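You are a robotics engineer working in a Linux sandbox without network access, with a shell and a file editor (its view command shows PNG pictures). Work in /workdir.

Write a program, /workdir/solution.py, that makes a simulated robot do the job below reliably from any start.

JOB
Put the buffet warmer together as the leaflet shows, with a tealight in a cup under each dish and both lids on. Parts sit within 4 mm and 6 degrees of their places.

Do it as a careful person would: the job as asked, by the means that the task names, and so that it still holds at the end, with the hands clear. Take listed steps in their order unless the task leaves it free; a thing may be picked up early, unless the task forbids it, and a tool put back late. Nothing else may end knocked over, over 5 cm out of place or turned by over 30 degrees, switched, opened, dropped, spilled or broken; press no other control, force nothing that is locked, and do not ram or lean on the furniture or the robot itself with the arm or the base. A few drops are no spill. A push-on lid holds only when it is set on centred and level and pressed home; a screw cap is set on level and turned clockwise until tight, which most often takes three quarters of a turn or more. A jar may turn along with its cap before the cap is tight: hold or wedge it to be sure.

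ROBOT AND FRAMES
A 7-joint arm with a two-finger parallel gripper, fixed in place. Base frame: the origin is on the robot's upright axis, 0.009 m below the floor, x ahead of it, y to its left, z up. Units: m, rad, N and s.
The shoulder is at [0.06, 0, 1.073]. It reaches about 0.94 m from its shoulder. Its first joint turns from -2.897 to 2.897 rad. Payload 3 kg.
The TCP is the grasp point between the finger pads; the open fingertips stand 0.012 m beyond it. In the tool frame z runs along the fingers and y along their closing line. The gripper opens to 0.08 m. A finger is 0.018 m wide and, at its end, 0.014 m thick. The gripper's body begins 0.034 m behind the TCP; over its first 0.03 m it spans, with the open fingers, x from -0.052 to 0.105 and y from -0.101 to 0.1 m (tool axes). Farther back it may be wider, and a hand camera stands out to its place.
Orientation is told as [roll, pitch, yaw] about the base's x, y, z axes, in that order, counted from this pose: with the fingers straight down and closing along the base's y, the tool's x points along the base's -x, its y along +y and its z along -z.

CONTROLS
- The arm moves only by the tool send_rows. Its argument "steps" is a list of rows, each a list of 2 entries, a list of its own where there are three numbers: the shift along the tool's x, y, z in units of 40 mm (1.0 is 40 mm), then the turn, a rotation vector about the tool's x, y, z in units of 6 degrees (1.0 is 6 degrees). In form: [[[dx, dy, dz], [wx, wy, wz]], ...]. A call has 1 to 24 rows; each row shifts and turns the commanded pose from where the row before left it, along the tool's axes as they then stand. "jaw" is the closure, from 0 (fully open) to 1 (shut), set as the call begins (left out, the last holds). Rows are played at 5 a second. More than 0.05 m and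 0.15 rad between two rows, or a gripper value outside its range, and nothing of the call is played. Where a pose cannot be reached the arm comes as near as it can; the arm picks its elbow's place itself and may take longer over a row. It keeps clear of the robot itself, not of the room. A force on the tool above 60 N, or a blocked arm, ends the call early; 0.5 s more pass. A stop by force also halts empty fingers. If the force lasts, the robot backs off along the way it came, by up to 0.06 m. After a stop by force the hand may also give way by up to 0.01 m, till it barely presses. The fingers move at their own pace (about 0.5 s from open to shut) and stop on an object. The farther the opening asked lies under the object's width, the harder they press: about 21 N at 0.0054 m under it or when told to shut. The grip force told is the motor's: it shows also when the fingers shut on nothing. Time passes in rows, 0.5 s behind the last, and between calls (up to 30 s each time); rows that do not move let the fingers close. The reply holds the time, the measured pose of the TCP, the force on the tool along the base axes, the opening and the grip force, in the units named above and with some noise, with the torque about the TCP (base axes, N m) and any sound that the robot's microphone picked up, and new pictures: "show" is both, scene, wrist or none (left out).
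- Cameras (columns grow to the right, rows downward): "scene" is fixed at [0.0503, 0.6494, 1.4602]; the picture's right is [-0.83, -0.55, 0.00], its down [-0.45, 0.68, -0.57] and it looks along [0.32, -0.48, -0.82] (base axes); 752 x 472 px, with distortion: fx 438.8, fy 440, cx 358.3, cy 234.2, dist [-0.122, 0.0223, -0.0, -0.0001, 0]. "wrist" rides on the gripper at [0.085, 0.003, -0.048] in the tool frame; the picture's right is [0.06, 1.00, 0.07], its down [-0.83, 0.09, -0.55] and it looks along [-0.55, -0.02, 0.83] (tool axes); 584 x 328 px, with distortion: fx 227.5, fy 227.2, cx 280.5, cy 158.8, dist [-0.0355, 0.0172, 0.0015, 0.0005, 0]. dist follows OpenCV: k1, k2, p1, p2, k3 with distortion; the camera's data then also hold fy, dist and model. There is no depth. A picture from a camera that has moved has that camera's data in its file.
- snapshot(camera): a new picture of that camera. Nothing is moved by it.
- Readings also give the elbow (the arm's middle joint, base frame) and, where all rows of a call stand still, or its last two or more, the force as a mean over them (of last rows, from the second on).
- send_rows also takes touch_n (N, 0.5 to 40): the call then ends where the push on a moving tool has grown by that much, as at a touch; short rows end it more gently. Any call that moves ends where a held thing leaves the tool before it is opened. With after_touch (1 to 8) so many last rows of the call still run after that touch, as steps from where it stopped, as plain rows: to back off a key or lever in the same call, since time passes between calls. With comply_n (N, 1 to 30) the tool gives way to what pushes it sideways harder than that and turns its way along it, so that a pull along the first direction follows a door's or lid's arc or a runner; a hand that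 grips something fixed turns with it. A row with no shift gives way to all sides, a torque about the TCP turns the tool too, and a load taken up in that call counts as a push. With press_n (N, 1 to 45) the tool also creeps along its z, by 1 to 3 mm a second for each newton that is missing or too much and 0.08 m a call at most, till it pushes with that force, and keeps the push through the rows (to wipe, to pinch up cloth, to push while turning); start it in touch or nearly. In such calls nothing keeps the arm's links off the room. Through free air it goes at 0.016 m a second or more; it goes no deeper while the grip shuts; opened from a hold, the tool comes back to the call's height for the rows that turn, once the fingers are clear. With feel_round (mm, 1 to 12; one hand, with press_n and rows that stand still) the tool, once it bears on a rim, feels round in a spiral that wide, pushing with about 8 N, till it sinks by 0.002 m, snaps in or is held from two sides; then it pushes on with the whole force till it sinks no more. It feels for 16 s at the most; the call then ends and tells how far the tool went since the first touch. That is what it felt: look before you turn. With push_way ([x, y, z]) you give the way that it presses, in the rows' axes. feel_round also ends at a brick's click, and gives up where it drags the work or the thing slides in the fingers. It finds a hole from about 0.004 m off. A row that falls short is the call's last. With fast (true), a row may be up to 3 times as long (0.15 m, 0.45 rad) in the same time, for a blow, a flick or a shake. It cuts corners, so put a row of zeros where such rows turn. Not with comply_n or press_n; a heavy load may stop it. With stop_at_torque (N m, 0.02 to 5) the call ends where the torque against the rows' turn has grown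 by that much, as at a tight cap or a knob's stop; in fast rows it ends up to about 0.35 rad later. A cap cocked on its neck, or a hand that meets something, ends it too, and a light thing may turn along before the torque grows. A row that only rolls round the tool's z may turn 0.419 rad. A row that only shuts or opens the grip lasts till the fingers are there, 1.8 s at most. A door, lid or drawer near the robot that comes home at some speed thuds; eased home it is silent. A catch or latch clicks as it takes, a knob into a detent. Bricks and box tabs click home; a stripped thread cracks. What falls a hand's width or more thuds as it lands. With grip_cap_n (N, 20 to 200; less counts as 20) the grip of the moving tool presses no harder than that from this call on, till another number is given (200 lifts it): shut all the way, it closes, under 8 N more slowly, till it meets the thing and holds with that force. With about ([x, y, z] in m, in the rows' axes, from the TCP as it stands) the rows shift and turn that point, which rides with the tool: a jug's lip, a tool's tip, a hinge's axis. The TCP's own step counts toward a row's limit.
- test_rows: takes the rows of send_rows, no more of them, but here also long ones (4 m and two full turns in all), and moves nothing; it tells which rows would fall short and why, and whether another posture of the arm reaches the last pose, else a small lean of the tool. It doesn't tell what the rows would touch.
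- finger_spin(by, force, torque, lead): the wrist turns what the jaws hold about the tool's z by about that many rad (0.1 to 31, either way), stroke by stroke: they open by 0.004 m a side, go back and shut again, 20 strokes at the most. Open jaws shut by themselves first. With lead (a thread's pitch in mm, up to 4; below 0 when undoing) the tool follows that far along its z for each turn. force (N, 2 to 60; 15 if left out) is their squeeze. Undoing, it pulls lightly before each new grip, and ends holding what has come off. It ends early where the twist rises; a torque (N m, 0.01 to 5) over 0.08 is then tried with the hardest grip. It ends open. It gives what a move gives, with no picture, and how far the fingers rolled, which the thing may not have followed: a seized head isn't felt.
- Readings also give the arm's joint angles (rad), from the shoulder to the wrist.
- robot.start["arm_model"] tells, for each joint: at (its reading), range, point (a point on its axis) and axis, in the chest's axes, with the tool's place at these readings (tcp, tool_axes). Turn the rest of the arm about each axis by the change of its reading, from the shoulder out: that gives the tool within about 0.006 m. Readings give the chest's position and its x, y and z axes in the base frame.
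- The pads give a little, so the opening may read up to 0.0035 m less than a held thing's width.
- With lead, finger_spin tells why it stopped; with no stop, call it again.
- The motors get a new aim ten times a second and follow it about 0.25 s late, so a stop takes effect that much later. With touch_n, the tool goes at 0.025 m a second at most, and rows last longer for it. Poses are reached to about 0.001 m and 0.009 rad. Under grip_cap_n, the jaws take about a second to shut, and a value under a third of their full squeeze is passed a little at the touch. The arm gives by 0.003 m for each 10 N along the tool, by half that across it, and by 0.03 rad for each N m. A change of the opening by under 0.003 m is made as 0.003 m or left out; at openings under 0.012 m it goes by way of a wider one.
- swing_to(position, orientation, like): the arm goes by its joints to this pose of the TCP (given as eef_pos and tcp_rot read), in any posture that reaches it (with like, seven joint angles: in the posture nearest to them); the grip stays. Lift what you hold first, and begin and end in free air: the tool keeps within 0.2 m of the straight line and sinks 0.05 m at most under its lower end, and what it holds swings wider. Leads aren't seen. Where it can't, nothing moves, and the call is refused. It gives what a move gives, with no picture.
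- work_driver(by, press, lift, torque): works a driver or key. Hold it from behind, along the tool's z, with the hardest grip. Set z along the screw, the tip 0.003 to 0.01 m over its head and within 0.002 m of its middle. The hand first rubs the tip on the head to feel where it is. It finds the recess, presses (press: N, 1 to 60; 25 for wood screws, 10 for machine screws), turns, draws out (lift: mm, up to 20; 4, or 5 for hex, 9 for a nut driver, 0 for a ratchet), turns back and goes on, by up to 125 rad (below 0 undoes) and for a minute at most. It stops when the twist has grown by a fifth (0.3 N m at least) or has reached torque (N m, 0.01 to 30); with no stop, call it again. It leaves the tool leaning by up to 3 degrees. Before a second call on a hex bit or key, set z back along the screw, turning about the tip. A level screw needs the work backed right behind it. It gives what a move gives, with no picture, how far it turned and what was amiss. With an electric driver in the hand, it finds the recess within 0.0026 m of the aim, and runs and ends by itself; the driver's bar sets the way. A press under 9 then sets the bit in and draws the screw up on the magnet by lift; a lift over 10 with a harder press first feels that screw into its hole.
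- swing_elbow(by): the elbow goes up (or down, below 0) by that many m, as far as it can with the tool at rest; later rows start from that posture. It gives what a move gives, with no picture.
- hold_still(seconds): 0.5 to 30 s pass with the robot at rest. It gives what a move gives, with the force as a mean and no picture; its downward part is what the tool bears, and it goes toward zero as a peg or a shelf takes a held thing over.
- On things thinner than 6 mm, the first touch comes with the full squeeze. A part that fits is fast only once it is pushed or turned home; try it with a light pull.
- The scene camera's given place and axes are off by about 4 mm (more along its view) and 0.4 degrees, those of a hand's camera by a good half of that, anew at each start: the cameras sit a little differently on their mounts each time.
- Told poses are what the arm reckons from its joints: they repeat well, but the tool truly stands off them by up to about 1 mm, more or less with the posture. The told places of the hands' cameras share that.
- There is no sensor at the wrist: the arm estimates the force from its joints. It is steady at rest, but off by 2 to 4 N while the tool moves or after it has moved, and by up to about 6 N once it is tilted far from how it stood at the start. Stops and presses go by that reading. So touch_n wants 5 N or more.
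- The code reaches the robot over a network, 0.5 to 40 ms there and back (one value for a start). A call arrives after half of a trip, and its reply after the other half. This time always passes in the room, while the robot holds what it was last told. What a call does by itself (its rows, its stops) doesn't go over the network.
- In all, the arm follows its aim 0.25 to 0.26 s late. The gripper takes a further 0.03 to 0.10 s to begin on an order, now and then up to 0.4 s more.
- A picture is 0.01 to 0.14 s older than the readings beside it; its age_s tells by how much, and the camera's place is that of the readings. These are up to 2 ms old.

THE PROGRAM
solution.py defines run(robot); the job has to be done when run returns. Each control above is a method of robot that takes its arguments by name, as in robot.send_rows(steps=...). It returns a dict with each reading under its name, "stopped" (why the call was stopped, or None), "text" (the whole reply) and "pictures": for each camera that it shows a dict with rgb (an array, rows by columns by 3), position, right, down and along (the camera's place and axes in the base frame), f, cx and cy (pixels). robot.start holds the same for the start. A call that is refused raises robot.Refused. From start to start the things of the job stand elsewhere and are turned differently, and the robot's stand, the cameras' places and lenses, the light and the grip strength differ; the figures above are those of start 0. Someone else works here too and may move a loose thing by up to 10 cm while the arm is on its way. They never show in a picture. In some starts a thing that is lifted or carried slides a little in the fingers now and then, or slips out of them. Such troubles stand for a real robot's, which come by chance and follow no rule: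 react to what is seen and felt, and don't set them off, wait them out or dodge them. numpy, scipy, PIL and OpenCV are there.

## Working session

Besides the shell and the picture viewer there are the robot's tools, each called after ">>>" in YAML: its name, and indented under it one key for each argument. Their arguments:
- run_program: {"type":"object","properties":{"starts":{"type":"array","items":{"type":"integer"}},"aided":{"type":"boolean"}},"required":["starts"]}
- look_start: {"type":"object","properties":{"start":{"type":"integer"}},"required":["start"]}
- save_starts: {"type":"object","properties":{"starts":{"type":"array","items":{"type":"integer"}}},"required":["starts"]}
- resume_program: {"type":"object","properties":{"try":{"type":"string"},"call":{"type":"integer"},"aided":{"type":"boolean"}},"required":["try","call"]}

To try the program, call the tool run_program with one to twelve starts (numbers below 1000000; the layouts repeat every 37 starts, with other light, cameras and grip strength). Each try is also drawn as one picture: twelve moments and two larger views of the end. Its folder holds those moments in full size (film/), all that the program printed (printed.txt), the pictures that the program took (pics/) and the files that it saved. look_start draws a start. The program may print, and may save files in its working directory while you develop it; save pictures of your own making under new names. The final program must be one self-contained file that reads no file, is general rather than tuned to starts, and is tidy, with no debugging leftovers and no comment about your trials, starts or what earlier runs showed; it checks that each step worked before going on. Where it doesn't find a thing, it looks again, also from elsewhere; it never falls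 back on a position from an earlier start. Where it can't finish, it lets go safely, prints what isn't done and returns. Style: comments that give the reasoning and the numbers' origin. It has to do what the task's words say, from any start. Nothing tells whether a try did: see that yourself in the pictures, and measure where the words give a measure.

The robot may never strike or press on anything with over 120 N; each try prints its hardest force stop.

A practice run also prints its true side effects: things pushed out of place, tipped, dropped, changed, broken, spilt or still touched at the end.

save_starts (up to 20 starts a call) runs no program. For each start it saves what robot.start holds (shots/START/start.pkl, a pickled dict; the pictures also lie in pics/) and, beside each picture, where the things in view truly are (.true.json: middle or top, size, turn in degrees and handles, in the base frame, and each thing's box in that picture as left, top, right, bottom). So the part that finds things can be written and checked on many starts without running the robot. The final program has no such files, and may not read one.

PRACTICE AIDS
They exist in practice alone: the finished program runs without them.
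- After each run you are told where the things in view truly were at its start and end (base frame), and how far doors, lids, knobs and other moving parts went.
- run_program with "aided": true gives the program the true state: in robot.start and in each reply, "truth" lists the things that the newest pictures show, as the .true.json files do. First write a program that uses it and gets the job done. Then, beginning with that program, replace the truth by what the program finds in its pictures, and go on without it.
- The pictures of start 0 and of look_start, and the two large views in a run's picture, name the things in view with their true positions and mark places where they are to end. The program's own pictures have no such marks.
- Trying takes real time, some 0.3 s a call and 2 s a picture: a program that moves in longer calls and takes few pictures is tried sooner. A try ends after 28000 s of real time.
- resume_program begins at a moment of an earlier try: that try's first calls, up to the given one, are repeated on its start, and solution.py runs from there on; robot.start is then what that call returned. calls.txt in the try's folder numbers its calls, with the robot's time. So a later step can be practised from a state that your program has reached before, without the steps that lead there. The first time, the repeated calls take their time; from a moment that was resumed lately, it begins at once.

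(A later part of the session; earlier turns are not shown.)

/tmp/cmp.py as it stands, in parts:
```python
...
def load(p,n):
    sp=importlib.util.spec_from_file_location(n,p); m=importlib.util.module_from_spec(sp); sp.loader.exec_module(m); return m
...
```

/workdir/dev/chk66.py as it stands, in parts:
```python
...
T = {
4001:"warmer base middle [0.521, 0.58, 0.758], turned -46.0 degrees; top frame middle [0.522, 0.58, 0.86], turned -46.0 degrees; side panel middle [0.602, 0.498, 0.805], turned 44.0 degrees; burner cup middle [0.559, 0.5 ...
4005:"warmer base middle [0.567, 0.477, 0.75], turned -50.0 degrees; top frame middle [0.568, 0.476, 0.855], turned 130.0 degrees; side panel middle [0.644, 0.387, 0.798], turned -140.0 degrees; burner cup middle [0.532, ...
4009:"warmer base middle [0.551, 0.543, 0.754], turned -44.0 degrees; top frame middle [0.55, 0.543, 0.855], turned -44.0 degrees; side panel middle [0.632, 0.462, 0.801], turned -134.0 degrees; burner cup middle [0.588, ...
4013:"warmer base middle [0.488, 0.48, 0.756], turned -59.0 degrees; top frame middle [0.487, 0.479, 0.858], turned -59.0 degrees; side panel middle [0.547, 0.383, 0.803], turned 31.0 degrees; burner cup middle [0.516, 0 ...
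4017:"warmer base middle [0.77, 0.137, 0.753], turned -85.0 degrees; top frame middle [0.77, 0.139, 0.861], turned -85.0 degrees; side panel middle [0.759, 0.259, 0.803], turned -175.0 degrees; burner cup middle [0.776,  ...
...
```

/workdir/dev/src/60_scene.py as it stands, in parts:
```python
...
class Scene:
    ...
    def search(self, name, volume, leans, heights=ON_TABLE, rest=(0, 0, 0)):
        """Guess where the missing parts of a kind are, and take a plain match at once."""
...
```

View /workdir/runs/066_start4005/film.png

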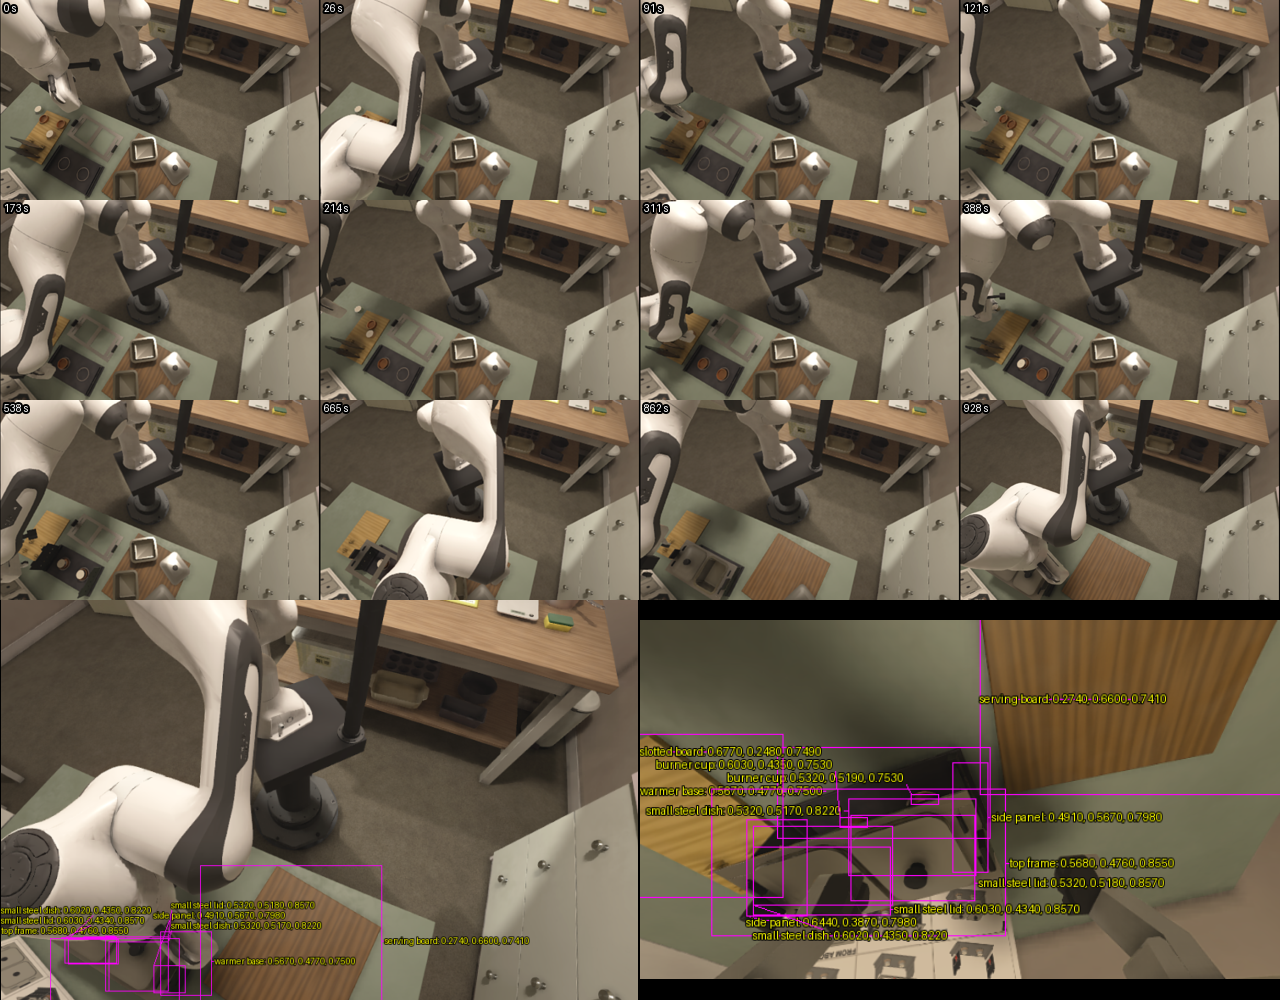

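```bash
cd /workdir/dev; ls ../runs/066_start4001/pics | tail -4; ls ../runs/066_start4001/pics | wc -l; cat ../runs/066_start4001/pics/$(ls ../runs/066_start4001/pics | grep 'wrist.*json' | tail -1) | head -c 700
```

```text
474_wrist.json
474_wrist.png
476_wrist.json
476_wrist.png
200
{"position": [0.2724, 0.5768, 0.9977], "right": [-0.4545, 0.8902, -0.0328], "down": [0.7498, 0.4023, 0.5254], "along": [0.4808, 0.2141, -0.8503], "f": 271.5, "cx": 293.6, "cy": 158.8, "fy": 271.0, "dist": [-0.0732, 0.0234, -0.0015, 0.0004, 0], "model": "radial", "age_s": 0.116}
```

```bash
cd /workdir/dev; cat > t90.py <<'E'
import re,glob,json,cv2,numpy as np,sys
from chk66 import T
rows=[]
for s,t in T.items():
    b=np.array(eval(re.search(r"\[.*?\]",t).group(0)))
    tiles=[]
    for j in sorted(glob.glob(f'../runs/066_start{s}/pics/*wrist.json')):
        c=json.load(open(j)); d=b-np.array(c['position']); z=d@c['along']
        if z<.05: continue
        u=c['cx']+c['f']*(d@c['right'])/z; v=c['cy']+c['f']*(d@c['down'])/z
        if not(120<u<464 and 50<v<240 and z<.45): continue
        im=cv2.imread(j[:-4]+'png'); k=150/(c['f']*.26/z)
        M=np.array([[k,0,75-k*u],[0,k,55-k*v]])
        w=cv2.warpAffine(im,M,(150,110),flags=cv2.INTER_AREA)
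        w=np.clip(255*(w/255.)**.65,0,255).astype(np.uint8)
        cv2.putText(w,f"{s}:{j.split('/')[-1][:3]}",(2,10),0,.35,(0,255,255),1); tiles.append(w)
    idx=np.linspace(len(tiles)*.25,len(tiles)-1,10).astype(int)
    rows.append(np.hstack([tiles[i] for i in idx]))
cv2.imwrite('../view/ev.png',np.vstack(rows))
E
python3 t90.py
```

```text
(no output)
```

View /workdir/view/ev.png

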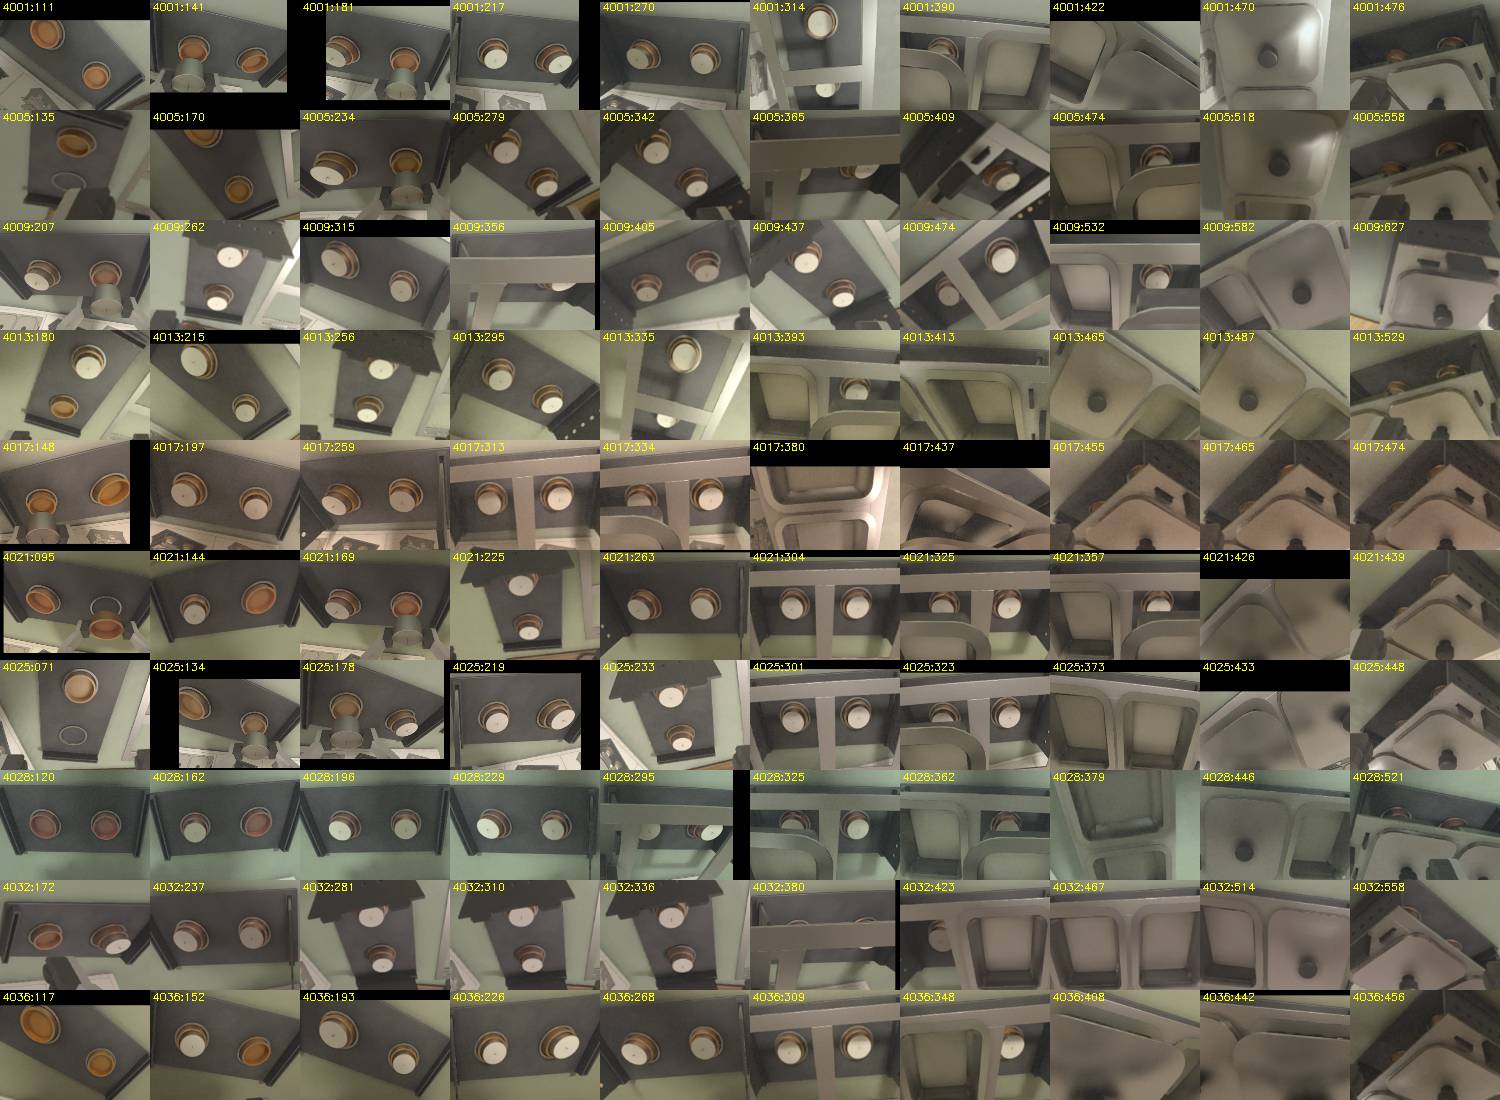

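```bash
cd /workdir; cmp solution.py runs/066_start4001/solution.py && echo same; cp solution.py dev/final_066.py; grep -n -i -E "trial|earlier run|practice|debug|todo|starts\b|\btries\b|\bruns\b|truth" solution.py | head -20; grep -n "^import\|^from\|print(" solution.py; sed -n 1,40p solution.py; head -c 600 runs/066_start4005/calls.txt; for s in 4001 4005 4009 4013 4017 4021 4025 4028 4032 4036; do echo $s $(grep -c -i "thud" runs/066_start$s/calls.txt) $(grep -i -n -E "left the|slip|lost" runs/066_start$s/calls.txt | cut -c1-60 | head -3); done
```

```text
same
187:        """The silhouettes of a body that runs through these outlines, from its foot up."""
386:    def blocks(self, starts, ends, margin):
390:        outside = (into @ starts) @ normals.T + offsets
391:        rate = ((ends - starts) @ into.R.T) @ normals.T
633:    # Starts that move no edge by a millimetre, 50 mm from the pivot, would end the same.
636:    starts = [about @ Pose(nudge[:3], turn(nudge[3:])) @ about.inv() @ part.pose for nudge in (*nudges, *-nudges)]
637:    for start in (part.pose, *starts, *also):
638:        trial = part.moved_to(start)
639:        fit([trial], views, others, doubt, about=about)
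640:        share = support(trial, views, others)
644:            best, pose = share, trial.pose
653:    So the starts keep their heights, and are rated more strictly than by `support`: half by
658:        trial = panel.moved_to(start)
659:        fit([trial], [view], others, (MM, 0.3 * MM, 0.2 * MM, 0.003, 0.02, 0.001), about=hand)
660:        for s in sight([trial], [view], others):
669:                best, pose = merit, trial.pose
995:        # From about a quarter turn astray a joint finds back by itself; from farther, it runs into a stop.
11:from collections import namedtuple
12:from functools import cached_property
13:from itertools import islice, product
14:from types import SimpleNamespace as Measures
16:import cv2
17:import numpy as np
18:from scipy import ndimage
19:from scipy.linalg import eigh
20:from scipy.spatial import ConvexHull, cKDTree
21:from scipy.spatial.transform import Rotation
2190:                print(f"Setback: {why}.")
2198:        print("The buffet warmer is complete.")
2201:        print(f"Stopped, because {why}. Not done: {left or 'setting the top straight'}.")
2205:        print(f"The hand could not be taken clear: {why}")
"""Put the buffet warmer together in the order that its leaflet shows.

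The base stays where it stands. Onto it go the two burner cups, the tealights,
the side panels, the top frame, the dishes and the lids.

The fits leave about a millimetre of play, so every part is located by fitting a
model of its edges to pictures of the hand camera, whose mounting is calibrated
on the base first. A part is looked at again just before it is gripped, in the
hand just before it is set down, and once more after it has been let go.
"""
from collections import namedtuple
from functools import cached_property
from itertools import islice, product
from types import SimpleNamespace as Measures

import cv2
import numpy as np
from scipy import ndimage
from scipy.linalg import eigh
from scipy.spatial import ConvexHull, cKDTree
from scipy.spatial.transform import Rotation

MM = 0.001
X, Y, Z = np.eye(3)


# ---------------------------------------------------------------- geometry

def unit(v):
    v = np.asarray(v, float)
    return v / (np.linalg.norm(v, axis=-1, keepdims=True) + 1e-12)


def norm(v):
    return np.linalg.norm(v, axis=-1)


def turn(rotvec):
    return cv2.Rodrigues(np.array(rotvec, float))[0]

1 6.6 s send_rows
2 8.7 s send_rows
3 9.6 s send_rows
4 14.9 s send_rows
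5 15.8 s send_rows
6 16.8 s send_rows
7 19.5 s send_rows
8 20.4 s send_rows
9 21.4 s send_rows
10 22.3 s send_rows
11 24.8 s send_rows
12 25.7 s send_rows
13 29.1 s send_rows
14 30.0 s send_rows
15 31.7 s send_rows
16 32.6 s send_rows
17 35.5 s send_rows
18 36.4 s send_rows
19 39.8 s send_rows
20 40.7 s send_rows
21 41.6 s send_rows
22 42.5 s send_rows
23 45.4 s send_rows
24 46.3 s send_rows
25 48.8 s send_rows
26 49.7 s send_rows
27 53.1 s send_rows
28 54.0 s send_rows
29 84.8 s send_rows
30 86.9 s send_rows
31 87.8 s se4001 0
4005 0
4009 0
4013 0
4017 0
4021 0
4025 0
4028 0
4032 0
4036 0
```

```bash
cd /workdir/dev; cat t65.py | head -20; python3 t65.py 066_start4032 235 365
```

```text
from lib import *
from PIL import Image
F=sorted(glob.glob('/workdir/runs/%s/pics/*_wrist.png'%sys.argv[1])); F=[f for f in F if int(sys.argv[2])<=int(os.path.basename(f)[:-10])<=int(sys.argv[3])]
ims=[]
for f in F[-48:]:
    im=cv2.resize(gam(np.array(Image.open(f).convert('RGB')),.7),(234,131),interpolation=cv2.INTER_AREA)
    cv2.putText(im,os.path.basename(f)[:-10],(3,14),0,.45,(255,255,0),1); ims.append(im)
while len(ims)%6: ims.append(ims[0]*0)
Image.fromarray(np.vstack([np.hstack(ims[i:i+6]) for i in range(0,len(ims),6)])).save('/workdir/view/ev.png')
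```

View /workdir/view/ev.png

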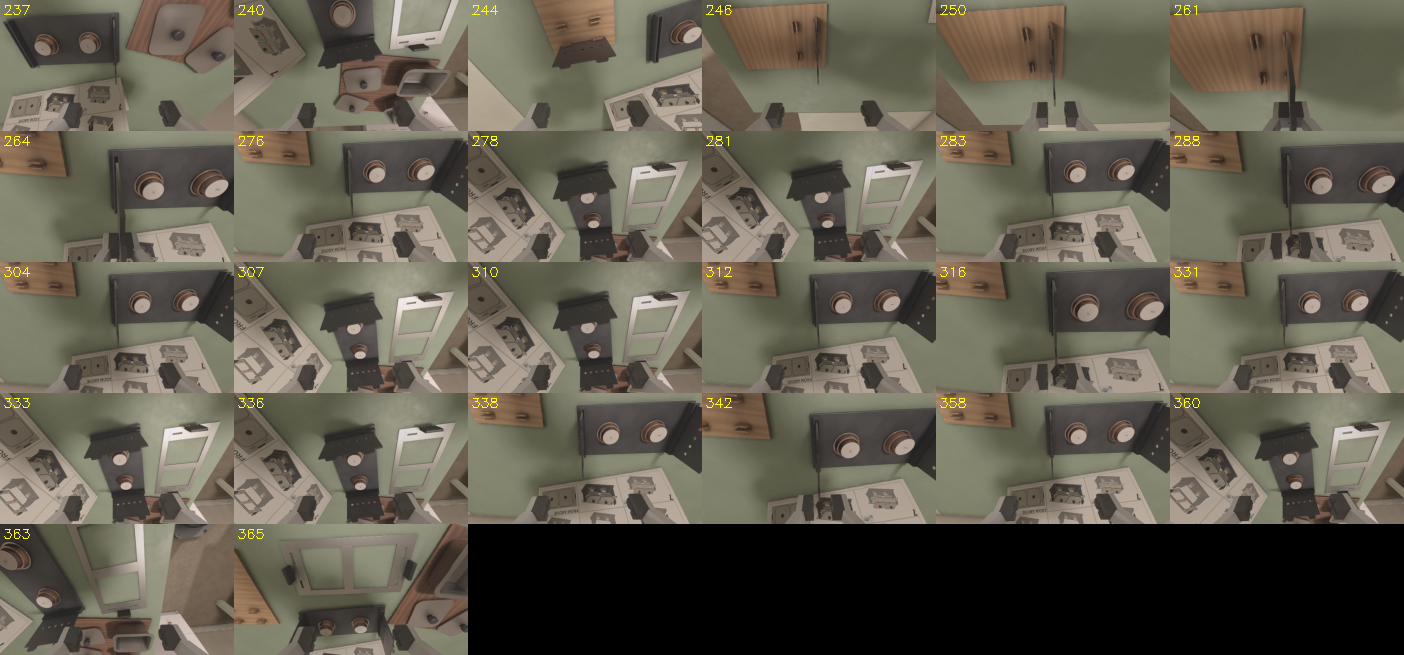

